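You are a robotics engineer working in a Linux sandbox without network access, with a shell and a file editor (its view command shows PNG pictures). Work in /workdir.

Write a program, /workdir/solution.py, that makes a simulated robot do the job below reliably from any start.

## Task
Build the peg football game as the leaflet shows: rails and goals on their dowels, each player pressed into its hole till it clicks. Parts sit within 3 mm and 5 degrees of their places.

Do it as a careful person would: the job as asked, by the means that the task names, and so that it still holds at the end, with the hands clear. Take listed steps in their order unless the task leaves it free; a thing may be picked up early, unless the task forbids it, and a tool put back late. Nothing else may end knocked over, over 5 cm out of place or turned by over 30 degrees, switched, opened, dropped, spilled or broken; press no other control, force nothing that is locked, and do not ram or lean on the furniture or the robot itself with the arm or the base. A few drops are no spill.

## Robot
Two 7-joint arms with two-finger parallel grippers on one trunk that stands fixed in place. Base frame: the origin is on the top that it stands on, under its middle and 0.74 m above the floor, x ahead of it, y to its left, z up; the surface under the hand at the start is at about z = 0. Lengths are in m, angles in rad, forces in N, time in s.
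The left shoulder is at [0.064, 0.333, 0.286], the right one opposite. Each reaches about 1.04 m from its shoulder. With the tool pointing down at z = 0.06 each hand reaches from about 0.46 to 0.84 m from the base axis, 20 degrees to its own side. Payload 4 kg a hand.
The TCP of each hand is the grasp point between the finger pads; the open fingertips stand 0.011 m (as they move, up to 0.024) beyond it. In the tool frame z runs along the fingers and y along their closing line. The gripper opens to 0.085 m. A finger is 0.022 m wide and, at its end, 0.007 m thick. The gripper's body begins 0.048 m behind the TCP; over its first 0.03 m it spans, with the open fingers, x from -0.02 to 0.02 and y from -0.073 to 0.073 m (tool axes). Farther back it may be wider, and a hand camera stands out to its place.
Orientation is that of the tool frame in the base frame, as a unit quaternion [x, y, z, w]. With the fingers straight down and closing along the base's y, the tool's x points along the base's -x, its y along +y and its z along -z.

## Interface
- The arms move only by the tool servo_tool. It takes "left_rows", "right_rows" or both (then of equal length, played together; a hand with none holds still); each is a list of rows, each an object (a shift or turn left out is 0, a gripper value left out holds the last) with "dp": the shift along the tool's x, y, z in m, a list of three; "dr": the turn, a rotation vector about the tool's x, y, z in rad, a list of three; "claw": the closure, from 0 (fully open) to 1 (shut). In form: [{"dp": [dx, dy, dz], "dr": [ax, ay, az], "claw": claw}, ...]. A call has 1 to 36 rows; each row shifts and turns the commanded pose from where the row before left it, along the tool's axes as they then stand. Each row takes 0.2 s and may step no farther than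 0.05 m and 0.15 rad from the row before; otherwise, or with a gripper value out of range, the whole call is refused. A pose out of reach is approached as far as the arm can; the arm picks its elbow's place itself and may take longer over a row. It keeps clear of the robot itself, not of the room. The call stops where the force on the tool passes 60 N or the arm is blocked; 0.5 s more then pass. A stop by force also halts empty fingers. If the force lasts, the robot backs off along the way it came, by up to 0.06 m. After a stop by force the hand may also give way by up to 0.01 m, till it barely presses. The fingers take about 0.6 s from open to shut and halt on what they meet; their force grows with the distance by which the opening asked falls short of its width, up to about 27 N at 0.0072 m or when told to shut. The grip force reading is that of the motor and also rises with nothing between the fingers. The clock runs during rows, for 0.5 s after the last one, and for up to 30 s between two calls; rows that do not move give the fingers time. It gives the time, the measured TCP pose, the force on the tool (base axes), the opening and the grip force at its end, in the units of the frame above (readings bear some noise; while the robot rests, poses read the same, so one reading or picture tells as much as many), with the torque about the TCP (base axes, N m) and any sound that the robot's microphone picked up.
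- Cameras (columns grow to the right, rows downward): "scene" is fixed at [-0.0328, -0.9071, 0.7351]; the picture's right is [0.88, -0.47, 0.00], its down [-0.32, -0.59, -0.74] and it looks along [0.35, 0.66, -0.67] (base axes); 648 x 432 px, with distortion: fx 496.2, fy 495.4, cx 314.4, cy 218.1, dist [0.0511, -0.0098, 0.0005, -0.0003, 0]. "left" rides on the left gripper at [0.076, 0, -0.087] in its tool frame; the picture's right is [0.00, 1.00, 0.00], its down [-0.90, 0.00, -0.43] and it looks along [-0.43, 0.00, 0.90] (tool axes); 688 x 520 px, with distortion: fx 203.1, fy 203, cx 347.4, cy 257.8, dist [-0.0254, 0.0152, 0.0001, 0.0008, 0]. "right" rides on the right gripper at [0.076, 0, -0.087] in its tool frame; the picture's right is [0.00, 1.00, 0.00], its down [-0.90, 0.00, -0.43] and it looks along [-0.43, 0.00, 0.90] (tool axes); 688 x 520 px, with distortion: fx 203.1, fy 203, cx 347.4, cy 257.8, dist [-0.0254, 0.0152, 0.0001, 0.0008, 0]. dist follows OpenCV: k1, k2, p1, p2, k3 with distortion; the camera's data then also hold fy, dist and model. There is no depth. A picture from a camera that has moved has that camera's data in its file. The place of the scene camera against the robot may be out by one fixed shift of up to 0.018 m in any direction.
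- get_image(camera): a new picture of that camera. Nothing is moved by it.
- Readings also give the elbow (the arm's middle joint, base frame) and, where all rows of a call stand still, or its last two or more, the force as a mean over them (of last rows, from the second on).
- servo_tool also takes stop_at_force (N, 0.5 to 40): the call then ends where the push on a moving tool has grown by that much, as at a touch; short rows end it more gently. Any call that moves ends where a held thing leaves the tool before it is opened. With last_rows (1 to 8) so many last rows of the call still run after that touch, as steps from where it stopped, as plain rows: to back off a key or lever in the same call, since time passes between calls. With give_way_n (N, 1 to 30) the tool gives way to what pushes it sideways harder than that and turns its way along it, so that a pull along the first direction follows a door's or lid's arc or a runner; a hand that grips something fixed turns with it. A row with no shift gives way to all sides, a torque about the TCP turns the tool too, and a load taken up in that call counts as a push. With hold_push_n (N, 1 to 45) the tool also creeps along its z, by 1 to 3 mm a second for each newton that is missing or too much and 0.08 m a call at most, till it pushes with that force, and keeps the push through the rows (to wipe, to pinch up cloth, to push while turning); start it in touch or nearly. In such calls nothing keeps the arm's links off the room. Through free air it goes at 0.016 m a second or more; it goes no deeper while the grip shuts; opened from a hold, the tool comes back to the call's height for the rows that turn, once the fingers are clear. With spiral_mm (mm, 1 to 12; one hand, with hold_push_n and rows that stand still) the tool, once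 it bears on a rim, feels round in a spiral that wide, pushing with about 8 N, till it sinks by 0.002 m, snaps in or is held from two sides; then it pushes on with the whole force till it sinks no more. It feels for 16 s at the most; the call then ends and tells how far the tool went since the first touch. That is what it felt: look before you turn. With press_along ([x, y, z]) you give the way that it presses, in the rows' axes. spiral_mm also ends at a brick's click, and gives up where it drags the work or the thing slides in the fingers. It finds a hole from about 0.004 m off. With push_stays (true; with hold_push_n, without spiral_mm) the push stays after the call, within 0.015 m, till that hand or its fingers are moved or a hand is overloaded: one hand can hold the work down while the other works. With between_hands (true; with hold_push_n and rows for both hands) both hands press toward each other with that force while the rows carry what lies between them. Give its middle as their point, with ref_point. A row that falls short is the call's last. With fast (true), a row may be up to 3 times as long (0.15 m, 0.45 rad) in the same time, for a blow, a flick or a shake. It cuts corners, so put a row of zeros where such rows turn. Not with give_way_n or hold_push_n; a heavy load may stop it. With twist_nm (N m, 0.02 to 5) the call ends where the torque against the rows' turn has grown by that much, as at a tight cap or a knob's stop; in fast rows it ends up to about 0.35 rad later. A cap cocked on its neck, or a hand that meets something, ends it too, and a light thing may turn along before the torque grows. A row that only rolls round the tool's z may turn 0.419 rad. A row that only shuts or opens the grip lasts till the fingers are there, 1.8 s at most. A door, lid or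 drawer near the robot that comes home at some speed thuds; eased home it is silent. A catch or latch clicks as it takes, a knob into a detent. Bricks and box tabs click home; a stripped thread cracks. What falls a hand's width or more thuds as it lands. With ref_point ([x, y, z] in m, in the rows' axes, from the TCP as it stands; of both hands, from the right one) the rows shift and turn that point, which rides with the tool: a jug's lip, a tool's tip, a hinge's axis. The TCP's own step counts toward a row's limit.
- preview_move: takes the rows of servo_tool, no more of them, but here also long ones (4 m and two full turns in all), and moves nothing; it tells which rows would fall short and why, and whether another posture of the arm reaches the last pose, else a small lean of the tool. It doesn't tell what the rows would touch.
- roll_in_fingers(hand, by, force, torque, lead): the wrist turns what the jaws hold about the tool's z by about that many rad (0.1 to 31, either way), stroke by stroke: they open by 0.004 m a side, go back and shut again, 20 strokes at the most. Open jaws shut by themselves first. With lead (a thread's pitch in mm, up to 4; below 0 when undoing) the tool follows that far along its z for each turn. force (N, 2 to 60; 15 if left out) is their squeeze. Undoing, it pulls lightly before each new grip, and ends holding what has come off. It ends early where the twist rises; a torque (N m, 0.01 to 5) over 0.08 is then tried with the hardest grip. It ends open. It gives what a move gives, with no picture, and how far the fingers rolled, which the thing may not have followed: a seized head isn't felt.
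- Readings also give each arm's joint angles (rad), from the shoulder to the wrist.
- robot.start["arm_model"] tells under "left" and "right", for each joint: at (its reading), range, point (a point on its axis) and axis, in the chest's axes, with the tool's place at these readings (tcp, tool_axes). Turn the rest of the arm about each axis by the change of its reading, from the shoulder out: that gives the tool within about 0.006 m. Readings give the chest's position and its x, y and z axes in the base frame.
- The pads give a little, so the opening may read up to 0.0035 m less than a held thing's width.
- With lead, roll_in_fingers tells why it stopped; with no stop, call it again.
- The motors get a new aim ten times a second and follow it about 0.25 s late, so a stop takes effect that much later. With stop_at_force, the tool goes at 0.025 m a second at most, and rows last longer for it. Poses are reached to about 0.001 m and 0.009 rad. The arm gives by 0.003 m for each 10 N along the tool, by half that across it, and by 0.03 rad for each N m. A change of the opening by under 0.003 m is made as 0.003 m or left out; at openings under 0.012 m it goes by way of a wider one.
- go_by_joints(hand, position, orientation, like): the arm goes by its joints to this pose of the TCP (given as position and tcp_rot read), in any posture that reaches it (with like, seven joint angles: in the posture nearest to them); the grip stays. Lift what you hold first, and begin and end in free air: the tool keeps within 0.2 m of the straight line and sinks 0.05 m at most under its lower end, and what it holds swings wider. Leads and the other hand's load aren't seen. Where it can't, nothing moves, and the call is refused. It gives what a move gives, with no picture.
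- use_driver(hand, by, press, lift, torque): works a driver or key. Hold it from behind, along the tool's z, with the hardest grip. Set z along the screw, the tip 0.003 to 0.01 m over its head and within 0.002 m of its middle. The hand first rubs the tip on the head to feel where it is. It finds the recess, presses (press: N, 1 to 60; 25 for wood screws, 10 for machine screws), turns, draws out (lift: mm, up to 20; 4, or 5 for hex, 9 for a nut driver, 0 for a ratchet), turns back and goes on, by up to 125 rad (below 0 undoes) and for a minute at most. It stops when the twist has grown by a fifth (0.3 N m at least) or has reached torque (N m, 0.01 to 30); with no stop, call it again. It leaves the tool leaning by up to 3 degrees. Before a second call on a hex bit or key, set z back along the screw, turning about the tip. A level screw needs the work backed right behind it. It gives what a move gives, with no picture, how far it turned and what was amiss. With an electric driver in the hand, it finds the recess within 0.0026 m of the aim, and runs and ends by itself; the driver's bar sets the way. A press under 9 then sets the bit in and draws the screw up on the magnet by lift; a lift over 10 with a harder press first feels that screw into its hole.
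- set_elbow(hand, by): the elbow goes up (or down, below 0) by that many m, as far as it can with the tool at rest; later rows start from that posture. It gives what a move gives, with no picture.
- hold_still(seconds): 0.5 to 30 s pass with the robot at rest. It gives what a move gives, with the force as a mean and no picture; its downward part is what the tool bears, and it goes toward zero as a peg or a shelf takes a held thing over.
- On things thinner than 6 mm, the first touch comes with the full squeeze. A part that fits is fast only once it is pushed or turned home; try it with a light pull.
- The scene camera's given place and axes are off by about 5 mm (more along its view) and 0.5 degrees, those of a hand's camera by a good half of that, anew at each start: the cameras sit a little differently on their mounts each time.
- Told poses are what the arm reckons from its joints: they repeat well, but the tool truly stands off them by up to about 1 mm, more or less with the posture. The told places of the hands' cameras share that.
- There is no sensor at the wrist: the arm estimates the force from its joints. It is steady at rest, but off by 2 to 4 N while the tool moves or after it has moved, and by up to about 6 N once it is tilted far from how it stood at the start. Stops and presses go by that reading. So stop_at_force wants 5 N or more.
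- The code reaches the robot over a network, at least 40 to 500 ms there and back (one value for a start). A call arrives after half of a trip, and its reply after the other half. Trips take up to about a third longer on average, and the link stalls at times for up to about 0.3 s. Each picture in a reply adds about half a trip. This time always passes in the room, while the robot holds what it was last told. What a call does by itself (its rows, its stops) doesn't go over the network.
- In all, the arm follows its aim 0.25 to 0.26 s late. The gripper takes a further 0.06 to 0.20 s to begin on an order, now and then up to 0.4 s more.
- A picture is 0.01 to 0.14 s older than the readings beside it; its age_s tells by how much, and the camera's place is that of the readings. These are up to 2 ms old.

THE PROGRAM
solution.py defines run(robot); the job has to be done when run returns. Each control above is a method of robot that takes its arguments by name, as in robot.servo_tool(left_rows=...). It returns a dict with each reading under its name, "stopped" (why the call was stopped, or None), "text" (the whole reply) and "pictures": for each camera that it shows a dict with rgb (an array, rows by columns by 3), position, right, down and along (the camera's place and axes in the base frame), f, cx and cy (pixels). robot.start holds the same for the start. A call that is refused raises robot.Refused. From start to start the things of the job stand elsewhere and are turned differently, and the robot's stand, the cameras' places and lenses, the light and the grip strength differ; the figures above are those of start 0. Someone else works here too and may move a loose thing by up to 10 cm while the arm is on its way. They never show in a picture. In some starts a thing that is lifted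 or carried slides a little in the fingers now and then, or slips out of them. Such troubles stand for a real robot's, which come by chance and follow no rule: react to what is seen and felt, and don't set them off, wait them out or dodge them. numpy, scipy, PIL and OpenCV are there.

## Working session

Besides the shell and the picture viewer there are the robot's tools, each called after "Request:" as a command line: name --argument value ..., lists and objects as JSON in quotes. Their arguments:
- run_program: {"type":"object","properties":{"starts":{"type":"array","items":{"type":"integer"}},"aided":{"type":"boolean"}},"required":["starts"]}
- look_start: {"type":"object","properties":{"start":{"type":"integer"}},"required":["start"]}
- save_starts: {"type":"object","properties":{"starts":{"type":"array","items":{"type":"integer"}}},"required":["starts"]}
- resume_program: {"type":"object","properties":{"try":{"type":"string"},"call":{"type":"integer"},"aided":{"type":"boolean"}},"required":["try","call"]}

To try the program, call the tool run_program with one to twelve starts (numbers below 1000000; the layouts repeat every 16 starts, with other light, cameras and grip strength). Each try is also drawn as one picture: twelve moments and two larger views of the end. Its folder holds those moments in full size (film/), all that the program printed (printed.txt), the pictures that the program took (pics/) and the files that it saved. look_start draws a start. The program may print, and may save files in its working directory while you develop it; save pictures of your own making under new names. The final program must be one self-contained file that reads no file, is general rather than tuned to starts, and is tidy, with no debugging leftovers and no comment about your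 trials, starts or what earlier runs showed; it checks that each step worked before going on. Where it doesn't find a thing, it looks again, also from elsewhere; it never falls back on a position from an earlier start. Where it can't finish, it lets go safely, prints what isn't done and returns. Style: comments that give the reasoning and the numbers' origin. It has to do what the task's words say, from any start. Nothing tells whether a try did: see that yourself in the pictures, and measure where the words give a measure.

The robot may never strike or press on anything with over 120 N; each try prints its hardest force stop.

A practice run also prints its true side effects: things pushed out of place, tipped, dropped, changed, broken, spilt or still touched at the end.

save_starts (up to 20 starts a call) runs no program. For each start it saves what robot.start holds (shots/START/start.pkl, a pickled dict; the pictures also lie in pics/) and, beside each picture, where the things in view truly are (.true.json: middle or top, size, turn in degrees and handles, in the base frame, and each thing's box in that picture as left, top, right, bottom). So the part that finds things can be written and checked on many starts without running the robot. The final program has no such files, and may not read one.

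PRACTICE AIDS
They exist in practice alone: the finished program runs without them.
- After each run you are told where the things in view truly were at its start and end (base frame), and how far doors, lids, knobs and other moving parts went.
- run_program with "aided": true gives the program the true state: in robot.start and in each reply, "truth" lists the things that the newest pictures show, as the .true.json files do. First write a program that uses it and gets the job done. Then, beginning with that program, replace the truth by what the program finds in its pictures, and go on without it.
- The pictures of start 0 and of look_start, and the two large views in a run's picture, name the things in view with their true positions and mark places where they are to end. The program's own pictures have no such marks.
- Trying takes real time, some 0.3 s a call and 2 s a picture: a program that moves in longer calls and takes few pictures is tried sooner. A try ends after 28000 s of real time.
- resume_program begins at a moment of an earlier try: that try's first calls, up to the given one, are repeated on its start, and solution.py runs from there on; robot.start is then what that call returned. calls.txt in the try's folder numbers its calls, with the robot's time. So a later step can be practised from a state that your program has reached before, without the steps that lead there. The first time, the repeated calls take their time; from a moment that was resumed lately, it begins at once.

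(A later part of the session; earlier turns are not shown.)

```bash
cd /workdir && cat src/f_plan.py && cat src/a_head.py
```

```text
# ------------------------------------------------------------------------------------------------
# Grips, and the room they need
# ------------------------------------------------------------------------------------------------
CAMERA_AHEAD = 76 * MM
BULK = np.array([[(0.02, -0.046, -0.125), (0.1, 0.046, -0.072)],           # the camera,
                 [(-0.038, -0.038, -0.142), (0.038, 0.038, -0.08)],        # the gripper's base,
                 [(-0.046, -0.046, -0.33), (0.046, 0.046, -0.142)]])       # the wrist
LEANS = np.radians([0, 8, 15, 22, 30, -10, -20, -30])      # an upright tool cannot work near its shoulder
IMPOSSIBLE = 30.0                                          # cost above which a pose is not used
PADS_GIVE = 3.5 * MM                                       # the opening may read this much under a width


def corners(boxes):
    picks = np.array([(i, j, k) for i in (0, 1) for j in (0, 1) for k in (0, 1)])
    return np.concatenate([np.where(picks, hi, lo) for lo, hi in boxes])


def beyond_boxes(points, boxes):
    """How far each point is from the nearest of the boxes; below 0 inside one."""
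    outside = np.maximum(boxes[:, 0] - points[:, None], points[:, None] - boxes[:, 1])
    return (norm(np.maximum(outside, 0)) + np.minimum(outside.max(-1), 0)).min(1)


def over_block(T, half, points):
    return np.all(np.abs(apply(inv(T), points)[..., :2]) < half, -1)


class Grip:
    """The tool's pose in a part's frame, for a part that lies with the z of the frame `lying` up.
    The pads' middle line goes through `middle`, and their lowest corner reaches `depth` below it.
    `opening` is the gap on the way in and out. Sizes are given in mm."""

    def __init__(self, middle, depth, width, opening, heading, lean, cost=0.0, lying=np.eye(4)):
        self.width, self.opening, self.cost = width * MM, opening * MM, cost
        along = (depth * MM - FINGER_HALF * abs(np.sin(lean))) / np.cos(lean)
        self.tool = (shifted(lying, np.array(middle) * MM) @ hand_at((0, 0, 0), heading, lean)
                     @ pose((0, 0, along - tip_reach(self.width))))
        self.up, self.seats = lying[:3, 2], upright(lying)
        self.kind = middle, width, self.seats

    def suits(self, T):
        return T[..., 2, :3] @ self.up > 0.7


class Push(Grip):
    """The shut fingertips at a spot, behind a part or on top of it, to slide the part toward `yaw`."""

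    def __init__(self, part, spot, lean, yaw, cost, on_top):
        super().__init__((0, 0, 0), 0, 0, 0, 0, lean, cost, inv(part.T) @ spot)
        self.on_top, self.kind = on_top, (round(yaw / (np.pi / 4)) % 8, on_top)


def seating_grips(shape):
    """Grips on an upright part. They leave 4 mm for slip before the fingers land on the board or a goal's tabs."""
    if shape.sort == "player":
        # A hand that leans the other way sees a player too nearly from above to measure it.
        return [Grip((0, 0, 13), 9, 15, 30, 0, lean) for lean in LEANS if lean >= 0]
    if shape.sort == "goal":
        return [Grip((0, 0, 30), 16, 64, opening, heading, lean, 0.3 * (heading == 0) + (80 - opening) / 8)
                for heading in (0, np.pi) for lean in LEANS for opening in (80, 72)]
    # A rail is best taken in its middle, but a seated goal bars the middle of an end rail. Off its
    # middle a rail droops unless the pads cover its whole height.
    return [Grip((x, 0, 13), depth, 14, opening, 0, lean,
                 abs(x) / 60 + 8 * (abs(x) > 70) + (9 - depth) / 4 + (28 - opening) / 8)
            for x in (0, -30, 30, -55, 55, -62, 62, -70, 70, -95, 95) for lean in LEANS for opening in (28, 20)
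            for depth in ((9, 3) if abs(x) <= 30 else (9,))]


def rescue_grips(shape):
    """Grips on a fallen part; they end 2 to 3 mm above the ground. To stand a player or a goal up, the
    tool takes it leaning toward its top, and leans the other way by the rest of the quarter turn."""
    plain = [(heading, lean) for heading in (0, np.pi) for lean in np.radians([0, 20, -20])]
    tipping = [way for lean in np.radians([27, 35, 45, 55, 63]) for way in ((0, lean), (np.pi, -lean))]
    on_back = pose(turn=(0, -np.pi / 2, 0))
    if shape.sort == "player":
        # By its body; else, where that lies against something, by its head or its peg.
        return ([Grip((0, 0, z), 5.2, 15, opening, *way, abs(z - 10) / 5 + (28 - opening) / 6, on_back)
                 for z in (10, 4, 16) for opening in (28, 21) for way in tipping + plain]
                + [Grip((0, 0, z), 5.2, width, width + 8, *way, 4, on_back)
                   for z, width in ((33, 11.2), (-12, 8)) for way in plain])
    if shape.sort == "goal":
        # One that stands on its roof is lifted by a side wall; to lay it down, the fingers slant in under its tabs.
        on_roof, slanting = pose(turn=(0, np.pi, 0)), pose(turn=(0, -3 * np.pi / 4, 0))
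        holds = [(26, 8, way, on_back) for way in tipping + plain] + [(35.5, -8, (h, 0), slanting) for h in (0, np.pi)]
        return ([Grip((0, 0, z), depth, 64, opening, *way, (80 - opening) / 8, flat(0, 0, 0, side) @ lying)
                 for side in (0, np.pi) for opening in (80, 72) for z, depth, way, lying in holds]
                + [Grip((0, y, 0), 12, 22, 36, heading + np.pi / 2, lean, 0, on_roof)
                   for y in (-30, 30) for heading, lean in plain])
    return [Grip((x, 0, 10), depth, 20, opening, *way, abs(x) / 40 + (4 - depth) / 2 + (34 - opening) / 8,
                 pose(turn=(-np.pi / 2, 0, 0)))
            for x in (0, -30, 30, -60, 60, -90, 90) for depth in (4, 0) for opening in (34, 26) for way in plain]


GRIPS = {shape: seating_grips(shape) + rescue_grips(shape) for shape in SHAPES.values()}


class Room:
    """What the hand has to keep clear of: the table, the blocks on it (the pose of each top and its
    half sizes), the parts (as balls), the mast at the origin, and the leaflet's stand, which leans
    back by 30 degrees from just behind the farthest part."""

    def __init__(self, blocks, balls, farthest):
        self.blocks, self.balls, self.farthest = blocks, balls, farthest

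    def ground(self, points, margin):
        return np.max([T[2, 3] * over_block(T, half + margin, points) for T, half in self.blocks], 0)

    def beyond_stand(self, points):
        return (points[..., 0] - np.tan(np.pi / 6) * points[..., 2]).max(-1) - self.farthest

    def swerved(self, way, load):
        """A way shifted along x where a long load (points in the tool's frame) would swing into the stand,
        or into the mast or the arms' feet, which reach to x = 0.11 m. Its ends stay where they are."""
        points = apply_each(np.array(way), load)
        near, far = (np.maximum(depth - np.maximum(np.linspace(depth[0], depth[-1], len(way)), 0), 0)
                     for depth in (0.125 - points[..., 0].min(1), self.beyond_stand(points) + 0.015))
        return [shifted(tool, (x, 0, 0)) for tool, x in zip(way, near - far)]

    def crowding(self, tools, gap):
        """0 for poses with 6 mm to spare all round, 2 at 2 mm, and steeply more when nearer. Each pad
        shuts by up to 8 mm, and would pinch what stands in that way along with the part."""
        boxes = np.concatenate([hand_boxes(gap, 8 * MM), BULK])
        outline = apply_each(tools, corners(boxes))
        beyond = self.beyond_stand(outline)
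        cost = 3 * ramp(beyond, -0.03, 0.0) ** 2 + 300 * np.maximum(beyond, 0)
        cost += 3 * np.maximum(1 - (norm(outline[..., :2]).min(1) - 0.04) / 0.03, 0) ** 2
        height = (outline[..., 2] - self.ground(outline, 1.5 * MM)).min(1)
        cost += 2 * np.maximum(1 - height / (2 * MM), 0) ** 4
        local = (self.balls[:, :3] - tools[:, None, :3, 3]) @ tools[:, :3, :3]
        i, j = np.nonzero((np.abs(local[..., :2]) < (0.12, 0.11)).all(-1) & (local[..., 2] < 0.04))
        spare = np.ones(len(tools))
        np.minimum.at(spare, i, beyond_boxes(local[i, j], boxes) - self.balls[j, 3])
        return cost + 2 * np.maximum((6 * MM - spare) / (4 * MM), 0) ** 4


def pose_costs(arm, room, tools, gap):
    """Cost of working at each pose, coming straight down to it from the carrying level."""
    tools = np.array(tools)
    cost = np.maximum(arm.strain(tools), arm.strain(arm.raised(tools, CARRY_LEVEL)))
    tilt = np.arccos(np.clip(-tools[:, 2, 2], -1, 1))
    cost += 0.04 * arm.posture(tools)[3] ** 2 + 2 * tilt ** 2 + 2 * tilt ** 8
    in_reach = cost < IMPOSSIBLE
    if in_reach.any():
        cost[in_reach] += np.maximum(*(room.crowding(pose(z * UP) @ tools[in_reach], gap) for z in (0, 0.015)))
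    return np.where(cost < IMPOSSIBLE, cost, np.inf)


def best_turns(arm, grip, room, shape, poses, taking=False):
    """For each pose of a part, the easiest for a grip of the turns that leave it the same: the costs
    and the turned poses. An upright part can be set down with any grip; else the grip has to suit."""
    turned = np.array(poses)[:, None] @ np.array([flat(0, 0, 0, turn) for turn in shape.turns])
    upward = turned[..., 2, :3] @ grip.up
    valid = (upward > upward.max(1, keepdims=True) - 0.02) & (grip.suits(turned) | upright(turned) & (not taking))
    costs = np.full(valid.shape, np.inf)
    costs[valid] = pose_costs(arm, room, turned[valid] @ grip.tool, grip.opening)
    return costs.min(1), turned[np.arange(len(turned)), costs.argmin(1)]
"""Builds the peg football game: red players, blue players, goals, end rails, side rails.

Every part goes through the same cycle: find it with a hand camera, pick the hand and grip that
reach both the part and its place, measure part and board in one picture just over the place,
feel it in, press it home and look whether it sits. Lengths are in m, angles in rad, forces in N.
"""
import collections
import copy
import itertools

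import cv2
import numpy as np
from scipy.optimize import least_squares
from scipy.spatial.transform import Rotation

MM = 0.001
UP = np.array([0.0, 0.0, 1.0])
DOWN = np.diag([1.0, -1.0, -1.0, 1.0])             # turns a frame so that its z points down

# ------------------------------------------------------------------------------------------------
# The game. Sizes are measured on close pictures of the parts. The board's frame lies in the middle
# of its top, x toward the blue end.
# ------------------------------------------------------------------------------------------------
BOARD_HALF = np.array([165, 110]) * MM
BOARD_TOP = 22 * MM                                # over the table
TRAY_FLOOR, TRAY_RIM = 4 * MM, 14 * MM
TRAYS = {"orange": (208, 295), "teal": (220, 320)}         # their sizes in mm
RACK_TOP = 15 * MM                                 # the block in which the players stand
RACK_RIM = 17 * MM                                 # it reaches this far beyond the outer ones
PITCH_HALF = np.array([147.6, 92.7]) * MM          # middles of the white lines
BOX_FRONT, BOX_HALF, CIRCLE = 88 * MM, 49.2 * MM, 27.3 * MM
ENGAGE = 10 * MM                                   # length of a player's peg and of a dowel

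# The leaflet's steps 2 to 6 in their order, places as in its view from above: part, x and y in mm,
# turn. A goal's own x points to its net, which faces away from the pitch.
STEPS = [
    ("red player", [(-105, 0, 0), (-65, 55, 0), (-45, 0, 0), (-65, -55, 0), (20, -55, 0), (65, 55, 0)]),
    ("blue player", [(105, 0, 0), (65, -55, 0), (45, 0, 0), (20, 55, 0), (-20, 55, 0), (-20, -55, 0)]),
    ("goal", [(-137.5, 0, np.pi), (137.5, 0, 0)]),
    ("end rail", [(-158, 0, np.pi / 2), (158, 0, np.pi / 2)]),
    ("side rail", [(0, -103, 0), (0, 103, 0)]),
]

# ------------------------------------------------------------------------------------------------
# The hand (from the robot's data sheet; the fingertips' reach from touching the board)
# ------------------------------------------------------------------------------------------------
FULL_GAP = 85.2 * MM
FINGER_HALF = 11 * MM


def tip_reach(gap):
    """How far the fingertips stand beyond the TCP: the linkage draws them back as they open."""
    return np.interp(gap / MM, [0, 15, 32, 50, 65, 76, 85], [22.8, 22.8, 22.0, 20.1, 17.1, 14.0, 10.0]) * MM


def hand_boxes(gap, stroke=0.0):
    """The hand as boxes (low and high corner, tool axes): the body, and each finger's pad with its
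    `stroke` inward, backing and linkage. Their sizes are read off their outline in the hand's picture."""
    g, tip = gap / 2, tip_reach(gap)
    boxes = [((-0.022, -0.075, -0.08), (0.022, 0.075, -0.046))]
    for inner, outer, half, back, front in ((-0.0004 - stroke, 0.009, 0.0118, -0.02, tip + 0.0007),
                                            (0.003, 0.017, 0.012, -0.02, tip - 0.01),
                                            (-0.002, 0.045, 0.02, -0.05, tip - 0.036)):
        boxes += [((-half, g + inner, back), (half, g + outer, front)),
                  ((-half, -g - outer, back), (half, -g - inner, front))]
    return np.array(boxes)


class Trouble(Exception):
    """A step did not work out; the caller looks again and starts it anew."""


# ------------------------------------------------------------------------------------------------
# Poses are 4 x 4 matrices
# ------------------------------------------------------------------------------------------------
def pose(p=(0, 0, 0), turn=(0, 0, 0)):
    T = np.eye(4)
    T[:3, :3] = Rotation.from_rotvec(turn).as_matrix()
    T[:3, 3] = p
    return T


def flat(x, y, z, yaw=0.0):
    return pose((x, y, z), (0, 0, yaw))


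def hand_at(p, heading, lean=0.0):
    """The tool at p, pointing down, its camera toward `heading`; `lean` lowers the camera's side."""
    return flat(*p, heading) @ pose(turn=(0, lean, 0)) @ DOWN


def about(point, move):
    """A move whose turn is about a point."""
    return pose(point) @ move @ pose(-np.asarray(point))


def inv(T):
    return np.linalg.inv(T)


def apply(T, points):
    return np.asarray(points) @ T[:3, :3].T + T[:3, 3]


def apply_each(poses, points):
    return points @ poses[:, :3, :3].transpose(0, 2, 1) + poses[:, None, :3, 3]


def shifted(T, by):
    return pose(by) @ T


def turn_of(T):
    return Rotation.from_matrix(T[:3, :3]).as_rotvec()


def yaw_of(T):
    return np.arctan2(T[1, 0] - T[0, 1], T[0, 0] + T[1, 1])


def tilt_of(T):
    return np.arccos(np.clip(T[2, 2], -1, 1))


def upright(T):
    return T[..., 2, 2] > 0.7


def levelled(T, up):
    """A pose turned by the least angle that makes one of its own directions point up."""
    now = T[:3, :3] @ up
    return about(T[:3, 3], pose(turn=unit(np.cross(now, UP)) * np.arccos(np.clip(now[2], -1, 1)))) @ T


def wrap(angle):
    return (angle + np.pi) % (2 * np.pi) - np.pi


def norm(v):
    return np.linalg.norm(v, axis=-1)


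def dot(a, b):
    return (a * b).sum(-1)


def unit(v):
    return v / np.maximum(norm(v), 1e-12)[..., None]


def ramp(v, lo, hi):
    return np.clip((v - lo) / (hi - lo), 0, 1)


def steps(low, high, step):
    return np.arange(low, high + step / 2, step)
```

```bash
cd /workdir && ls runs/ | tail -20; ls runs/032*/ runs/032*/pics | head -60; cat mkprobe3.py; cat x35.py
```

```text
029_start126
029_start127
029_start128
029_start129
029_start130
029_start131
030_start132
030_start133
030_start134
030_start135
030_start136
030_start137
030_start138
030_start139
030_start140
030_start141
030_start142
030_start143
031_start136
032_start136
runs/032_start136/:
calls.txt
film
film.png
log.pkl
notes.txt
pics
printed.txt
snaps.pkl
solution.py

runs/032_start136/pics:
063_left.json
063_left.png
064_right.json
064_right.png
069_left.json
069_left.png
071_left.json
071_left.png
074_left.json
074_left.png
076_left.json
076_left.png
080_left.json
080_left.png
083_left.json
083_left.png
087_left.json
087_left.png
092_left.json
092_left.png
105_left.json
105_left.png
108_left.json
108_left.png
111_left.json
111_left.png
# probe: resume after a drop, with the other parts' places given. usage: mkprobe3.py LAYOUT NFILLED SPOTX SPOTY ATTEMPTS
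import subprocess,sys
from truth import things
subprocess.run(['python3','build.py'])
i,k,x,y,n=int(sys.argv[1]),int(sys.argv[2]),float(sys.argv[3]),float(sys.argv[4]),int(sys.argv[5])
T=[(t['name'],t['centre'],t['yaw']) for t in things(i)]
s=open('solution.py').read()+f'''

def run(robot):
    robot=Log(robot); robot.start=dict(robot.start); robot.start['pictures']={{h:robot.get_image(camera=h)['pictures'][h] for h in ('left','right')}}
    b=Builder(robot); sc=b.scene
    for name,c,yaw in {T!r}:
        name={{'short end rail':'end rail','long side rail':'side rail'}}.get(name,name)
        if 'board' in name: sc.board=flat(c[0],c[1],BOARD_TOP,np.radians(yaw)); b.board_lost=False
        elif name in SHAPES:
            P=flat(c[0],c[1],RACK_TOP if 'player' in name else TRAY_FLOOR,np.radians(yaw)); sc.homes.append((SHAPES[name],P))
            if 'player' not in name: sc.loose.append(Part(SHAPES[name],P))
    place=sc.places[{k}]; sc.wanted=lambda shape,w=sc.wanted: (shape is place.shape and not place.filled)*1 if shape.sort=='player' else w(shape)
    b.dropped=True; b.miss(place.shape,np.array([{x},{y},0.0]))
    try:
        for _ in range({n}):
            if not place.done: b.attempt(place.name,b.fill,place)
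    finally: robot.save()
    print(place.done)
'''
open('solution.py','w').write(s)
from rp import *
d='keep/030_start136'
F=[f for f in sorted(glob.glob(d+'/pics/*.png'),key=lambda f:int(f.split('/')[-1].split('_')[0])) if not f.split('/')[-1].startswith('000_')]
def view(p):
    j=json.load(open(F[p-1][:-4]+'.json')); j['rgb']=cv2.imread(F[p-1])[...,::-1]; return View(j)
if __name__=='__main__':
    print(open(F[20][:-4]+'.json').read())
    ims=[]
    for p in (18,21,25,35,76,83,87,91,95,99,103,106):
        v=view(p); pts,uv,seen=v.plan((0.37,-0.013),0.085,0.5*MM,0.012); im=np.clip(255*(v.sample(v.rgb,uv,cv2.INTER_CUBIC)/255).clip(0)**0.7,0,255).astype(np.uint8)[::-1,:,::-1].copy(); cv2.putText(im,str(p),(4,16),0,0.5,(0,255,255),1); ims.append(im)
    sheet(ims)
```

```bash
cd /workdir && cat src/e_arm.py && cat src/z_dev.py
```

```text
# ------------------------------------------------------------------------------------------------
# One arm
# ------------------------------------------------------------------------------------------------
UPPER_ARM, FOREARM, WRIST_TO_TCP = 0.4208, 0.3143, 0.3095      # from the arm model's joint axes
ELBOW_UP = [-0.6, 0.2, 0, 1.87, 0, 1.1, 0]                     # either arm's joints where it is parked
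CARRY_LEVEL = 0.125        # TCP height at which a held goal or peg passes 15 mm over a seated goal


def angle_about(a, b, axis):
    return np.arctan2(dot(np.cross(a, b), axis), dot(a, b))


def heading_and_tilt(tool):
    """Splits a tool's orientation into its camera's heading and its tilt from straight down."""
    heading = yaw_of(tool @ DOWN)
    return heading, turn_of(tool @ DOWN @ flat(0, 0, 0, -heading))


def rows_between(start, poses):
    rows = []
    for T in poses:
        step, start = inv(start) @ T, T
        rows.append({"dp": step[:3, 3].tolist(), "dr": turn_of(step).tolist()})
    return rows


class Arm:
    def __init__(self, robot, name):
        self.robot, self.name = robot, name
        model = robot.start["arm_model"][name]
        self.shoulder = np.append(model["point"][0][:2], model["point"][1][2]) + robot.start["chest position"]
        self.roll_sense = np.sign(np.dot(model["axis"][6], model["tool_axes"][2]))
        self.mount, self.calibrated = np.eye(4), False
        self.clicked = self.barred = False
        self.read(robot.start)
        self.aim = self.tool        # rows are steps from the commanded pose, so it is tracked here

    def read(self, reply):
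        self.tool = pose(reply[self.name + "_position"], Rotation.from_quat(reply[self.name + "_tcp_rot"]).as_rotvec())
        self.gap = reply[self.name + "_finger_gap"]
        self.force = np.array(reply[self.name + "_contact_force"])
        self.joints = reply[self.name + "_joint angles"]
        self.roll = self.roll_sense * self.joints[6]
        self.clicked |= any(sound in str(reply.get("heard")) for sound in ("snap", "click"))
        self.reply = reply  #DEV

    def view_of(self, picture):
        return View(picture, self.mount, self.tool, self.gap)

    def look(self):
        return self.view_of(self.robot.get_image(camera=self.name)["pictures"][self.name])

    # ---- what the arm can reach ----

    def posture(self, tools):
        """Shoulder-to-wrist distance and the three wrist angles for tool poses, with the elbow up."""
        y, z = tools[..., :3, 1], tools[..., :3, 2]
        out = tools[..., :3, 3] - WRIST_TO_TCP * z - self.shoulder
        span, ahead = norm(out), unit(out)
        side = unit(np.cross(UP, ahead))
        c = np.clip((UPPER_ARM ** 2 + span ** 2 - FOREARM ** 2) / (2 * UPPER_ARM * span), -1, 1)[..., None]
        forearm = unit(out - UPPER_ARM * (c * ahead + np.sqrt(1 - c * c) * np.cross(ahead, side)))
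        hinge = unit(np.cross(forearm, z))
        return span, angle_about(side, hinge, forearm), angle_about(forearm, z, hinge), angle_about(hinge, -y, z)

    def strain(self, tools):
        """0 for easy poses, 1 near a limit and steeply more beyond it. The elbow's range allows a
        span of 0.244 to 0.735 m; the wrist flips when straight, bends to 2.04 and rolls to 3.05.
        The forearm meets the other arm when the wrist comes within 0.16 m of that arm's foot."""
        span, twist, bend, roll = self.posture(tools)
        across = norm((tools[..., :3, 3] - WRIST_TO_TCP * tools[..., :3, 2] - self.shoulder * (1, -1, 1))[..., :2])
        limits = ((span, 0.28, 0.255), (span, 0.68, 0.72), (bend, 0.3, 0.12), (bend, 1.8, 1.98),
                  (np.abs(twist), 1.1, 1.7), (np.abs(roll), 2.6, 2.92), (across, 0.2, 0.178))
        return sum(np.maximum((value - easy) / (hard - easy), 0) ** 4 for value, easy, hard in limits)

    def raised(self, tools, level):
        """Poses lifted to a level, or higher where the wrist would come too near the shoulder."""
        tools = np.array(tools)
        out = tools[..., :3, 3] - WRIST_TO_TCP * tools[..., :3, 2] - self.shoulder
        lack = 0.265 ** 2 - dot(out[..., :2], out[..., :2])
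        clear = (lack > 0) * np.maximum(np.sqrt(np.abs(lack)) - out[..., 2], 0)
        tools[..., 2, 3] += np.maximum(level - tools[..., 2, 3], clear)
        return tools

    def route(self, start, goal, roll, level=CARRY_LEVEL):
        """Poses that lead up to a level, across and down to the goal, and the wrist's roll there.
        The way bends round the arm's own foot, and the wrist turns the way its joint allows."""
        a, b = self.raised(start, level), self.raised(goal, level)
        (heading_a, tilt_a), (heading_b, tilt_b) = heading_and_tilt(a), heading_and_tilt(b)
        out_a, out_b = a[:3, 3] - self.shoulder, b[:3, 3] - self.shoulder
        ways = []
        for turn in wrap(heading_b - heading_a) + 2 * np.pi * np.array([0, -1, 1]):
            count = int(max(norm(out_b - out_a) / 0.04, np.hypot(turn, norm(tilt_b - tilt_a)) / 0.135)) + 1
            way = []
            for t in np.arange(count + 1) / count:
                out = out_a + t * (out_b - out_a)
                least = min(0.27, (1 - t) * norm(out_a[:2]) + t * norm(out_b[:2]))
                out[:2] *= max(1, least / norm(out[:2]))
                tilted = pose(self.shoulder + out, tilt_a + t * (tilt_b - tilt_a))
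                way.append(self.raised(tilted @ hand_at((0, 0, 0), heading_a + t * turn), level))
            rolls = np.unwrap(np.append(roll, self.posture(np.array(way))[3]))
            ways.append((abs(rolls[-1]), way, rolls[-1]))
        _, way, roll = min(ways, key=lambda w: w[0])
        return way + [goal], roll

    def can_follow(self, goals):
        """Asks the robot whether the routes through these poses are in reach and clear of itself."""
        poses, roll = [self.aim], self.roll
        for goal in goals:
            way, roll = self.route(poses[-1], goal, roll)
            poses += way[:-2:4] + way[-2:]
        if len(poses) > 37:
            poses = [poses[i] for i in np.linspace(0, len(poses) - 1, 37).round().astype(int)]
        reply = self.robot.preview_move(**{self.name + "_rows": rows_between(self.aim, poses[1:])})
        note("preview", reply["text"][:300]) if "fall short" in reply["text"] else None  #DEV
        return "fall short" not in reply["text"]

    # ---- moving ----

    def play(self, poses, step=0.045, gap=None, **options):
        """Moves through the poses in rows of at most `step` and 0.14 rad. Returns why it stopped, if it did."""
        fine = [self.aim]
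        for T in poses:
            start, move = fine[-1], inv(fine[-1]) @ T
            count = int(np.ceil(max(norm(move[:3, 3]) / step, norm(turn_of(move)) / 0.14) - 1e-6))
            fine += [start @ pose(t * move[:3, 3], t * turn_of(move)) for t in np.linspace(0, 1, count + 1)[1:]]
        rows = rows_between(self.aim, fine[1:]) or [{}]
        if gap is not None:
            rows[0]["claw"] = float(np.clip(1 - gap / FULL_GAP, 0, 1))
        for first in range(0, len(rows), 36):
            reply = self.robot.servo_tool(**{self.name + "_rows": rows[first:first + 36]}, **options)
            self.read(reply)
            self.barred = "out of reach" in reply["text"]
            stopped = reply["stopped"] or self.barred and "the pose is out of reach"
            if stopped:
                note("stopped", stopped[:200], reply.get("heard"), reply["text"][:200] * (not reply["stopped"])) if "stop_at_force" not in options or "force on the tool changed" not in stopped else None  #DEV
                self.aim = self.tool
                return stopped
        self.aim = fine[-1]
        return None

    def go(self, poses, **options):
        """A move through free air, which has to arrive. After a miss the next rows count from where
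        the tool stands, so the last pose is asked for once more."""
        for way in (poses, poses[-1:]):
            stopped = self.play(way, **options)
            if stopped:
                raise Trouble(f"the {self.name} hand was stopped: {stopped}")
            if norm(self.tool[:3, 3] - self.aim[:3, 3]) < 12 * MM:
                return
            self.aim = self.tool
        raise Trouble(f"the {self.name} hand did not arrive")

    def lower(self, goal):
        """A short way down where something may be in the way. 8 N is twice the force reading's error."""
        self.go([goal], step=0.005, stop_at_force=8)

    def travel(self, goal, level=CARRY_LEVEL, **options):
        self.go(self.route(self.aim, goal, self.roll, level)[0], **options)

    def rise(self, height, **options):
        self.go([shifted(self.aim, height * UP)], **options)

    def settle(self, goal, points, within=0.55 * MM):
        """Brings points that ride on the tool to where the goal has them. Each aim is met with a
        fresh error of about 0.5 mm and 0.3 degrees, so only half of a small miss is asked for again."""
        for _ in range(5):
            miss = norm((apply(goal, points) - apply(self.tool, points)) * (1, 1, 0.4)).max()
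            if miss < within:
                break
            rest = inv(self.tool) @ goal
            share = 1.0 if miss > 1.5 * MM else 0.5
            self.go([self.aim @ pose(share * rest[:3, 3], share * turn_of(rest))])
        note("settled", (miss / MM).round(2)) if miss > 1.2 * MM else None  #DEV

    def set_gap(self, gap):
        self.play([], gap=gap)

    def push_down(self, distance, force, step=1.2 * MM):
        """Goes down till the push has grown by `force`; tells whether it did. At 6 mm/s the arm's
        lag of 0.25 s adds about 4 N."""
        return self.play([shifted(self.aim, -distance * UP)], step=step, stop_at_force=force) is not None

    def press_straight(self, goal, force, depth):
        """Presses down in steps of 2 mm (5 N) till it clicks, the push reaches `force` or the tool
        is `depth` above the goal. The loaded arm bends sideways, which would cock a peg by several
        degrees and jam it, so each step also steers back over the goal."""
        for step in range(25):
            if self.clicked or self.force[2] > force or self.tool[2, 3] < goal[2, 3] + depth:
                break
            drift = (goal[:3, 3] - self.tool[:3, 3]) * (1, 1, 0)
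            down = 2 * MM * (norm(drift) < 1.5 * MM or step % 3 == 2)
            if self.play([shifted(self.aim, 0.7 * drift - down * UP)]):
                break
            trace.append(((self.tool[:3, 3] - goal[:3, 3]) / MM).round(1).tolist() + [self.force[2]])  #DEV
        note("press", len(trace), trace[-2:], self.clicked); trace.clear()  #DEV

    def let_go(self, opening):
        """The arm is unloaded first, or it would spring down as the fingers open."""
        self.go([shifted(self.aim, self.tool[:3, 3] - self.aim[:3, 3])])
        self.set_gap(opening)

    def feel_for_hole(self):
        """Lets the robot spiral on the rim until the part sinks."""
        still, down = {self.name + "_rows": [{}] * 3}, (self.tool[:3, :3].T @ -UP).tolist()
        self.read(self.robot.servo_tool(**still, hold_push_n=8, spiral_mm=3, press_along=down))
        self.aim = self.tool
        note("spiral", self.reply["stopped"], self.reply.get("heard"))  #DEV

    def back_off(self):
        """From the edge of its reach, the way up and toward its own side is nearly always open."""
        if self.barred:
            aside = np.clip(self.shoulder[1] - self.tool[1, 3], -0.06, 0.06)
            self.play([shifted(self.aim, (0, aside, 0.05))], step=0.01, stop_at_force=8)

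    @property
    def wound_up(self):
        """Work close to its foot can leave the shoulder turned round, where its joints soon run out."""
        return abs(self.joints[0]) > 2 or self.joints[1] < -0.1

    def park(self):
        """Waits high on its own side, 35 degrees outward, where the other arm never has to go."""
        outward = 0.6 * np.sign(self.shoulder[1])
        spot = hand_at(self.shoulder + (0.34 * np.cos(outward), 0.34 * np.sin(outward), -0.03), outward)
        if self.wound_up:
            self.play(self.route(self.aim, spot, self.roll, 0.18)[0])
        elif norm((self.tool - spot)[:3, 3]) > 0.02:
            self.travel(spot, level=0.18)
        if self.wound_up and self.tool[2, 3] > 0.17:
            self.read(self.robot.go_by_joints(hand=self.name, position=spot[:3, 3].tolist(), like=ELBOW_UP,
                                              orientation=Rotation.from_matrix(spot[:3, :3]).as_quat().tolist()))
            self.aim = self.tool
            note("unwound", self.joints)  #DEV


import pickle, time
np.set_printoptions(suppress=True, precision=2, linewidth=200)
CLOCK = [0, 0.0, 0]
trace = []
SNAPS = []
np.set_printoptions(legacy='1.25')


import io, builtins
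NOTES = io.StringIO()


def note(*a):
    builtins.print(f"[{CLOCK[0]} {CLOCK[1]:.0f}s p{CLOCK[2]}]", *a, file=NOTES)


def print(*a):
    note("##", *a); builtins.print(f"[{CLOCK[0]}]", str(a[0])[:170])


class Log:
    def __init__(s, robot):
        s._r = robot; s.start = robot.start; s.Refused = robot.Refused; s.items = [('start', {}, s._strip(robot.start))]

    def _strip(s, r):
        r = dict(r); r['pictures'] = {c: {k: v for k, v in p.items() if k != 'rgb'} for c, p in r.get('pictures', {}).items()}
        return r

    def __getattr__(s, n):
        f = getattr(s._r, n)

        def g(**k):
            r = f(**k); s.items.append((n, k, s._strip(r))); CLOCK[0] += 1; CLOCK[1] = r.get('time_s', CLOCK[1]); CLOCK[2] += n == 'get_image'
            if r.get('heard') and r['heard'] != 'snap': note('HEARD', r['heard'])
            return r
        return g

    def save(s):
        pickle.dump(s.items, open('log.pkl', 'wb'))
        pickle.dump(SNAPS, open('snaps.pkl', 'wb'))
        open('notes.txt', 'w').write(NOTES.getvalue())


DROPS = __DROPS__


def hook(b):
    if not DROPS: return
    rng = np.random.default_rng(int(abs(b.robot.start['pictures']['scene']['f']) * 1000) % 100000)
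    P = b.scene.places; todo = [P[int(rng.choice(c))] for c in DROPS]; put = b.put

    def dropping(place, seat):
        if place not in todo: return put(place, seat)
        todo.remove(place); arm, part = b.arm, b.load
        end = shifted(b.scene.board @ seat @ inv(part.held), 0.02 * UP)
        way = arm.route(arm.aim, end, arm.roll)[0]; u = rng.random(); wide = min(FULL_GAP, part.grip.width + 0.02)
        if u < 0.15: way = [arm.raised(arm.aim, rng.uniform(0.07, 0.125))]
        elif u < 0.9: way = way[:max(2, int(len(way) * rng.uniform(0.1, 0.95)))]
        else: way = way[:-1] + [shifted(end, rng.uniform(0, 0.06) * UP)]
        if len(way) > 3 and u < 0.9:
            arm.go(way[:-3]); rows = rows_between(arm.aim, way[-3:]); rows[1]['claw'] = float(1 - wide / FULL_GAP)
            arm.read(b.robot.servo_tool(**{arm.name + '_rows': rows})); arm.aim = way[-1]
        else:
            arm.go(way); arm.set_gap(wide)
        arm.go([arm.raised(arm.aim, 0.125)]); arm.set_gap(0)
        raise Trouble("PRACTICE DROP")

    def build():
        for step in b.scene.steps:
            for place in step:
                for _ in range(ATTEMPTS):
                    if not place.done: b.attempt(place.name, b.fill, place)
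        return False
    b.put, b.build = dropping, build


def snapshot(sc, views, shapes):
    SNAPS.append(dict(p=CLOCK[2], n=len(views), call=CLOCK[0], shapes=[s.name for s in shapes], board=sc.board, filled=[p.filled for p in sc.places],
                      loose=[(p.shape.name, p.T, p.stray, p.faced) for p in sc.loose], homes=[(s.name, T) for s, T in sc.homes], trays=dict(sc.trays), tried=list(sc.tried)))


NUDGES = __NUDGES__


def nudging(b):
    if not NUDGES: return
    rng = np.random.default_rng(1 + int(abs(b.robot.start['pictures']['scene']['f']) * 1000) % 100000)
    sc = b.scene; todo = [sc.places[i] for i in NUDGES]; carry = b.carry

    def moved_first(place):
        if place in todo and sc.parts(place.shape):
            todo.remove(place); part = sc.parts(place.shape)[rng.integers(len(sc.parts(place.shape)))]; old = part.T; trays = dict(sc.trays); shape = part.shape
            sc.note_trays(list(b.overviews(part.middle))); room = sc.room(part); sc.trays = trays; found = []

            def space(T):
                B = balls_of(shape, T)
                if room.ground(B[:, :3], 4 * MM).max() > 6 * MM or room.ground(B[:, :3], 0).min() < 2 * MM: return -1
                return (beyond_boxes(apply(inv(T), room.balls[:, :3]), shape.boxes) - room.balls[:, 3]).min()
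            for _ in range(60):
                yaw = rng.uniform(-np.pi, np.pi) if shape.sort == 'goal' else yaw_of(old) + np.pi / 2 * rng.choice([-1, 1]) + rng.uniform(-1, 1) * (0.8 if shape.name == 'end rail' else 0.04)
                d = flat(0, 0, 0, yaw)[:3, 0]; k = 0
                while k < 110 and space(shifted(old, k * MM * d)) > 0: k += 1
                k -= rng.uniform(1, 11)
                if 20 < k < 100:
                    top = apply(old, shape.height * UP); h = yaw_of(old)
                    for arm, turn, lean in itertools.product(b.arms, (0, np.pi), PUSH_LEANS[:1] if shape.sort == 'goal' else PUSH_LEANS):
                        push = Push(part, flat(*top, h + turn) @ pose((-np.sign(lean) * FINGER_HALF, 0, 0)), lean, yaw, 0, True)
                        found.append((pose_costs(arm, room, np.array([old, shifted(old, k * MM * d)]) @ push.tool, 0).max(), arm, push, k * MM * d))
                    if min(f[0] for f in found) < 20: break
            if found and min(f[0] for f in found) < 20:
                _, arm, part.grip, move = min(found, key=lambda f: f[0]); b.calibrate(arm); n = len(b.losses)
                try: b.shove(part, Way(0, shifted(old, move)))
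                except Trouble as t: print("PRACTICE NUDGE", shape.name, move / MM, t)
                del b.losses[n:]; b.sought = None; part.T = old
                if part not in sc.loose: sc.loose.append(part)
        return carry(place)
    b.carry = moved_first
```

```bash
cd /workdir && cat runs/032_start136/notes.txt | cut -c1-260; cat rp.py; ls keep | tail -5; cat x37.py
```

```text
[11 102s p6] mount [-1.16 -0.09 -5.56] [ 0.11 -0.04 -0.01] -0.005624973312035453 [0.12 0.28]
[20 113s p9] fallen? red player 0.79 201 [400.62  -8.6    7.28] 96 90
[20 113s p9] tray orange [ 253. -400.] [165.  40.] 14.7
[20 113s p9] tray teal [325. 106.] [323. 217.] 0.9
[21 113s p9] plan the red player at (-105, 0) mm on the board left 28.52 [400.62  -8.6    7.69] grip (4, True) 0.0 tilts [15. 15.] headings [6. 6.] to ('stop', array([176.49, -28.34,   7.69]), 90)
[24 126s p10] confirm [ 0.12 -1.07  0.  ] 0.84 67
[30 144s p10] shoved [-222.51  -21.36   -3.38] [-224.13  -19.74    0.  ] [ 0.8  2.3 -0.4]
[31 146s p10] ## the red player at (-105, 0) mm on the board: the red player had to be pushed to where it can be gripped
[40 155s p13] fallen? red player 0.72 134 [393.08  -9.21 -11.33] 40 1
[40 155s p13] tray orange [ 202. -456.] [167.  78.] 70.1
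[40 155s p13] tray teal [324. 104.] [322. 221.] 0.8
[40 155s p13] ## the red player at (-105, 0) mm on the board: no grip reaches both the part and its place
[40 155s p13] ## the red player at (-105, 0) mm on the board: no grip reaches both the part and its place
[40 155s p13] ## the red player at (-105, 0) mm on the board: no grip reaches both the part and its place
import glob,pickle,json,sys,re
__DROPS__=__NUDGES__=[]
exec(''.join(open(f).read() for f in sorted(glob.glob('src/[a-z]_*.py'))))
print=builtins.print
note=lambda *a:None
NM={'short end rail':'end rail','long side rail':'side rail'}
class Run:
    def __init__(s,run):
        s.d=d=(glob.glob(f'keep/{run}')+glob.glob(f'runs/{run}')+glob.glob(f'keep/{run}*')+glob.glob(f'runs/{run}*'))[0]; s.L=L=pickle.load(open(d+'/log.pkl','rb'))
        s.F=[f for f in sorted(glob.glob(d+'/pics/*.png'),key=lambda f:int(f.split('/')[-1].split('_')[0])) if not f.split('/')[-1].startswith('000_')]
        s.mounts=[(int(m[0]),pose(np.array(m[1].split(),float)*MM,np.radians(np.array(m[2].split(),float)))) for m in re.findall(r'\[(\d+) \d+s p\d+\] mount \[(.*?)\] \[(.*?)\]',open((glob.glob(d+'/notes.txt')+[d+'/printed.txt'])[0]).read())]
        s.P=[]; last=L[0][2]; s.mount={'left':np.eye(4),'right':np.eye(4)}
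        for i,(n,k,r) in enumerate(L):
            if 'right_position' in r: last=r
            if n=='get_image': s.P.append((i,k['camera'],r,last))
            for c,M in s.mounts:
                if c==i: s.mount[s.P[-1][1]]=M
    def view(s,p):
        i,h,r,last=s.P[p-1]; pic=dict(r['pictures'][h]); pic['rgb']=cv2.imread(s.F[p-1])[...,::-1]
        if h=='scene': return View(pic)
        T=pose(last[h+'_position'],Rotation.from_quat(last[h+'_tcp_rot']).as_rotvec())
        return View(pic,s.mount[h],T,last[h+'_finger_gap'])
    def truth(s,p,kind=''):
        return [t for t in s.P[p-1][2].get('truth',[]) if kind in NM.get(t['name'],t['name'])]
def draw(view,shape,T,half=40,scale=5,reach=1.5,at=None,label=''):
    pts,al=shape.contour(apply(inv(T),view.eye),T[2,:3]); pts,al=apply(T,pts),al@T[:3,:3].T
    c=np.round(view.project(T[:3,3]+0.015*UP) if at is None else at).astype(int)
    hx,hy=(half,half) if np.isscalar(half) else half
    im=cv2.getRectSubPix(view.rgb,(2*hx+1,2*hy+1),(float(c[0]),float(c[1]))); im=cv2.resize(np.clip(255*(im/255)**0.7,0,255).astype(np.uint8),None,fx=scale,fy=scale,interpolation=cv2.INTER_CUBIC)[...,::-1].copy()
    seen=view.sees(pts)
    if seen.any():
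      good,uv,n=shape.measure(view,pts[seen],al[seen],reach); pr=view.project(pts[seen])
      for p,u,g in zip(pr,uv,good):
        ok=g and norm(p-u)<0.9
        cv2.circle(im,tuple(np.round((p-c+(hx,hy)+0.5)*scale-0.5).astype(int).tolist()),1,(0,255,0) if ok else (255,0,255),-1)
    cv2.putText(im,label,(4,16),0,0.5,(0,255,255),1)
    return im
def sheet(ims,name='v/a.png'):
    n=max(1,min(len(ims),1400//ims[0].shape[1])); ims=list(ims)
    while len(ims)%n: ims.append(ims[0]*0)
    cv2.imwrite(name,np.vstack([np.hstack(ims[k:k+n]) for k in range(0,len(ims),n)]))
030_start140
030_start141
030_start142
030_start143
032_start136
import glob,re,sys,numpy as np,os
seen=set()
for d in sorted(glob.glob('keep/0*')+glob.glob('runs/0*'),key=lambda d:d[5:]):
    if d[5:] in seen: continue
    seen.add(d[5:])
    f=d+'/notes.txt' if os.path.exists(d+'/notes.txt') else d+'/printed.txt'
    try: L=open(f).read().splitlines()
    except: continue
    for i,l in enumerate(L):
        if '] shoved' in l:
            pl=[k for k in L[max(0,i-6):i] if '] plan' in k]
            nx=[k for k in L[i+1:i+8] if 'fallen?' in k or '] found' in k]
            q=lambda s:re.sub(r'\s+',' ',re.sub(r'(\d)\.\d+',r'\1',s))
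            print(d[5:],q(re.sub(r'.*board|headings.*','',pl[-1])) if pl else 'nudge',q(l.split('shoved')[1]),'->',q(nx[0].split('] ',1)[1]) if nx else '')
```

```bash
cd /workdir && cat src/c_shapes.py | sed -n 1,207p
```

```text
# ------------------------------------------------------------------------------------------------
# Shapes: contour points and their directions, given the eye and "up" in the shape's own frame
# ------------------------------------------------------------------------------------------------
def segment(a, b, spacing):
    """Points along a straight edge; they keep off its ends, where other edges meet it."""
    a, b = np.array(a, float), np.array(b, float)
    n = max(2, int(norm(b - a) / spacing))
    return a + (b - a) * ((np.arange(n) + 1.0) / (n + 1))[:, None], np.tile(unit(b - a), (n, 1))


def arc(middle, radius, angles, e1=(1, 0, 0), e2=(0, 1, 0)):
    c, s = np.cos(angles)[:, None], np.sin(angles)[:, None]
    return np.asarray(middle) + radius * (c * e1 + s * e2), c * e2 - s * e1


def joined(pieces):
    return np.vstack([p[0] for p in pieces]), np.vstack([p[1] for p in pieces])


class Pitch:
    """The board's white lines."""
    reaches = (7 * MM, 3 * MM, 2 * MM)
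    measure = staticmethod(find_lines)

    def __init__(self):
        (X, Y), pieces = PITCH_HALF, []
        for s in (-1, 1):
            for (x0, y0), (x1, y1) in (((-X, s * Y), (0, s * Y)), ((X, s * Y), (0, s * Y)),
                                       ((s * X, -Y), (s * X, Y)), ((0, s * CIRCLE), (0, s * Y)),
                                       ((s * BOX_FRONT, -BOX_HALF), (s * BOX_FRONT, BOX_HALF)),
                                       ((s * BOX_FRONT, BOX_HALF), (s * X, BOX_HALF)),
                                       ((s * BOX_FRONT, -BOX_HALF), (s * X, -BOX_HALF))):
                pieces.append(segment((x0, y0, 0), (x1, y1, 0), 5 * MM))
        pieces.append(segment((0, -CIRCLE, 0), (0, CIRCLE, 0), 5 * MM))
        pieces.append(arc((0, 0, 0), CIRCLE, np.radians(np.r_[-75:76:10, 105:256:10])))
        self.points, self.along = joined(pieces)

    def contour(self, eye, up):
        return self.points, self.along


def rolled(degrees, z, yaw=0.0):
    """Poses of a part that is rolled about x, through the point z mm above its base."""
    return [pose(turn=(roll, 0, 0)) @ flat(0, 0, -z * MM, yaw) for roll in np.radians(degrees)]


class Player:
    """A turned figure. Its frame lies in the face that sits on the board; the peg is below.

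    Every part has `joints` (the points that meet the board first), `tops` (where to press it),
    `turns` (that leave it the same), `boxes` (that it fills), `balls` (x, y, z, radius; they stand for it
    as an obstacle) and a `lever` (about half its length). Sightings less than `apart` are of one part.

    A fallen part is found by its `marks`: strips that it shows from above, each with its size in
    mm, its colour and the ways the part may lie under it. A strip's ends may differ in height by
    `slope`. `patches` are points that show its colours, and `sure` is a share of the contour that
    fits on shadows, prints and other things stay under.
    """
    sort, apart, lever, slope, sure = "player", 20 * MM, 20 * MM, 0, 0.68
    reaches = (3.5, 2.5, 1.5)
    measure = staticmethod(find_edges)
    radius, shorts, shoulder, head, head_radius = np.array([7.5, 8, 20.7, 27.3, 5.6]) * MM
    height = head + head_radius

    def __init__(self, colour):
        self.name, self.colour = colour + " player", colour
        self.joints = np.array([[0, 0, -ENGAGE]])
        self.tops = np.array([[0, 0, self.height]])
        self.turns = np.radians(np.arange(0, 360, 15))
        peg_body_head = (4, -10, 0), (7.5, 0, 21), (5, 21, 33)
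        self.boxes = np.array([((-r, -r, low), (r, r, high)) for r, low, high in peg_body_head]) * MM
        self.balls = np.array([[0, 0, -6, 4], [0, 0, 7, 7.5], [0, 0, 16, 7.5], [0, 0, 25.4, 7.5]]) * MM
        self.marks = [((15, 8), "white", rolled([-90, 90, -60, 60], 4)), ((14, 14), colour, rolled([0], 20))]

    def patches(self, T):
        if tilt_of(T) < 0.6:
            return [(self.colour, np.outer([15, 18, 21], MM * UP))]
        return [(self.colour, np.outer([12, 15, 18], MM * UP)), ("white", np.outer([3, 5], MM * UP))]

    def right_way_up(self, T):
        """Of the poses that look alike, the one for which the grips are made: its x points down."""
        return T @ flat(0, 0, 0, np.arctan2(-T[2, 1], -T[2, 0]))

    def contour(self, eye, up):
        if np.hypot(eye[0], eye[1]) < 0.2 * eye[2]:
            return arc((0, 0, self.shoulder), self.radius, np.radians(np.arange(0, 360, 10)))
        facing = np.arctan2(eye[1], eye[0])
        front = facing + np.radians(np.arange(-60, 61, 12))
        pieces = [arc((0, 0, z), self.radius, front) for z in (0, self.shorts, self.shoulder)]
        for x, y, _ in arc((0, 0, 0), self.radius, facing + np.array([-1.5, 1.5]))[0]:
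            pieces.append(segment((x, y, 0), (x, y, self.shoulder), 2.2 * MM))
        sight = unit(eye - self.head * UP)
        side = unit(np.cross(sight, UP + 1e-6))
        pieces.append(arc(self.head * UP, self.head_radius, np.radians(np.arange(0, 181, 12)),
                          side, np.cross(side, sight)))
        return joined(pieces)


class Blocks:
    """A part made of boxes, with two upright holes for dowels. Its frame lies in its underside."""
    reaches = (4, 2.5, 1.5)
    measure = staticmethod(find_edges)
    hole_radius = 3.35 * MM

    def __init__(self, boxes, holes, spacing):
        self.boxes = np.array(boxes, float) * MM
        self.holes = np.array(holes, float) * MM
        self.joints = self.holes * (1, 1, 0)
        self.size = self.boxes[0, 1] - self.boxes[0, 0]
        self.height, self.lever = self.size[2], norm(self.joints[0])
        self.balls = np.array([(*middle, 4 * MM) for box in self.boxes for middle in itertools.product(
            *[np.linspace(lo + 4 * MM, hi - 4 * MM, int((hi - lo) / 0.012) + 1) for lo, hi in box.T])])
        pieces, faces = [], []
        for middles, side in ((self.holes, UP), (self.joints, -UP)):
            pieces += [arc(middle, self.hole_radius, np.radians(np.arange(0, 360, 30))) for middle in middles]
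            faces += [side, side]
        for box in self.boxes:
            for face in itertools.product((-1, 0, 1), repeat=3):
                if face.count(0) == 1:
                    ends = np.where(face, np.where(np.array(face) > 0, box[1], box[0]), box)
                    pieces.append(segment(*ends, min(spacing, norm(ends[1] - ends[0]) / 5)))
                    faces.append(face)
        self.points, self.along = joined(pieces)
        self.faces = np.repeat(faces, [len(points) for points, _ in pieces], 0)

    def contour(self, eye, up):
        # The edges of a face that lies on the ground drown in the contact shadow.
        seen = (self.faces * up).min(1) > -0.9
        seen &= ~behind_boxes(eye, self.points, self.boxes + np.array([[0.3], [-0.3]]) * MM)
        return self.points[seen], self.along[seen]


class Goal(Blocks):
    name, sort, colour, turns = "goal", "goal", "white", [0]
    apart, slope, sure = 20 * MM, 8 * MM, 0.72

    def __init__(self):
        super().__init__([((-11, -32, 0), (11, 32, 40)), ((-8, 31, 0), (8, 46, 8)), ((-8, -46, 0), (8, -31, 8))],
                         [(0, -39, 8), (0, 39, 8)], 3 * MM)
        self.tops = self.height * UP[None]
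        self.marks = [((60, width), "white", rolled(range(0, 360, 20), 20, np.pi / 2)) for width in (24, 42)]

    def patches(self, T):
        return [("white", np.array(list(itertools.product((-7, 7), (-29, 29), (6, 34)))) * MM)]

    def right_way_up(self, T):
        return T


class HeldGoal(Goal):
    """A goal in the air, known to have its mouth toward -x: its lower edges show, and so does the frame
    of the mouth, 4 mm thick. Without that, a fit may take the crossbar's lower edge for the roof's."""

    def contour(self, eye, up):
        x = np.sign(eye[0])
        edges = [((8 * x, 32 * y, 0), (8 * x, 46 * y, 0)) for y in (-1, 1)]
        if x > 0:
            edges += [((11, -32, 0), (11, 32, 0))]
        else:
            edges += [((-11, -28, 36), (-11, 28, 36))]
            edges += [((-11, 28 * y, 0), end) for y in (-1, 1) for end in ((-11, 28 * y, 36), (-11, 32 * y, 0))]
        return joined([super().contour(eye, up)] + [segment(*np.array(edge) * MM, 3 * MM) for edge in edges])


class Rail(Blocks):
    sort, colour, turns = "rail", "wood", [0, np.pi]
    apart, slope, sure = 13 * MM, 60 * MM, 0.8

    def __init__(self, name, end, hole):
        super().__init__([((-end, -7, 0), (end, 7, 20))], [(-hole, 0, 20), (hole, 0, 20)], 6 * MM)
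        self.name = name
        # A fingertip's edge would catch in a hole and lever the rail off, so the whole tip keeps clear of it.
        self.tops = self.holes - (FINGER_HALF + 5 * MM) * unit(self.joints)
        self.marks = [((2 * end - 20, width), "brown", rolled(range(0, 180, 20), 10)) for width in (14, 20)]

    def patches(self, T):
        return [("brown", np.array([(x * self.size[0], 0, 10 * MM) for x in np.linspace(-0.47, 0.47, 12)]))]

    def right_way_up(self, T):
        """Its holes go right through, so top and underside look alike."""
        return T @ pose(self.height * UP, (np.pi, 0, 0)) if T[2, 2] < 0 else T


def balls_of(shape, T):
    return np.column_stack([apply(T, shape.balls[:, :3]), shape.balls[:, 3]])


def rim_balls(floor, half):
    """A tray's rim, 4 mm thick, as a row of balls along its top."""
    ends = [np.append((half - 2 * MM) * signs, TRAY_RIM - TRAY_FLOOR - 2.5 * MM)
            for signs in ((1, 1), (1, -1), (-1, -1), (-1, 1))]
    points = apply(floor, joined([segment(ends[i - 1], ends[i], 6 * MM) for i in range(4)])[0])
    return np.column_stack([points, np.full(len(points), 2.5 * MM)])


def spaces(a, b):
    """How far each of one set of balls is from the nearest of another."""
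    return (norm(a[:, None, :3] - b[:, :3]) - a[:, None, 3] - b[:, 3]).min(1, initial=1.0)


PITCH, HELD_GOAL = Pitch(), HeldGoal()
SHAPES = {shape.name: shape for shape in (Player("red"), Player("blue"), Goal(),
                                          Rail("end rail", 110, 75), Rail("side rail", 150.5, 110))}
```

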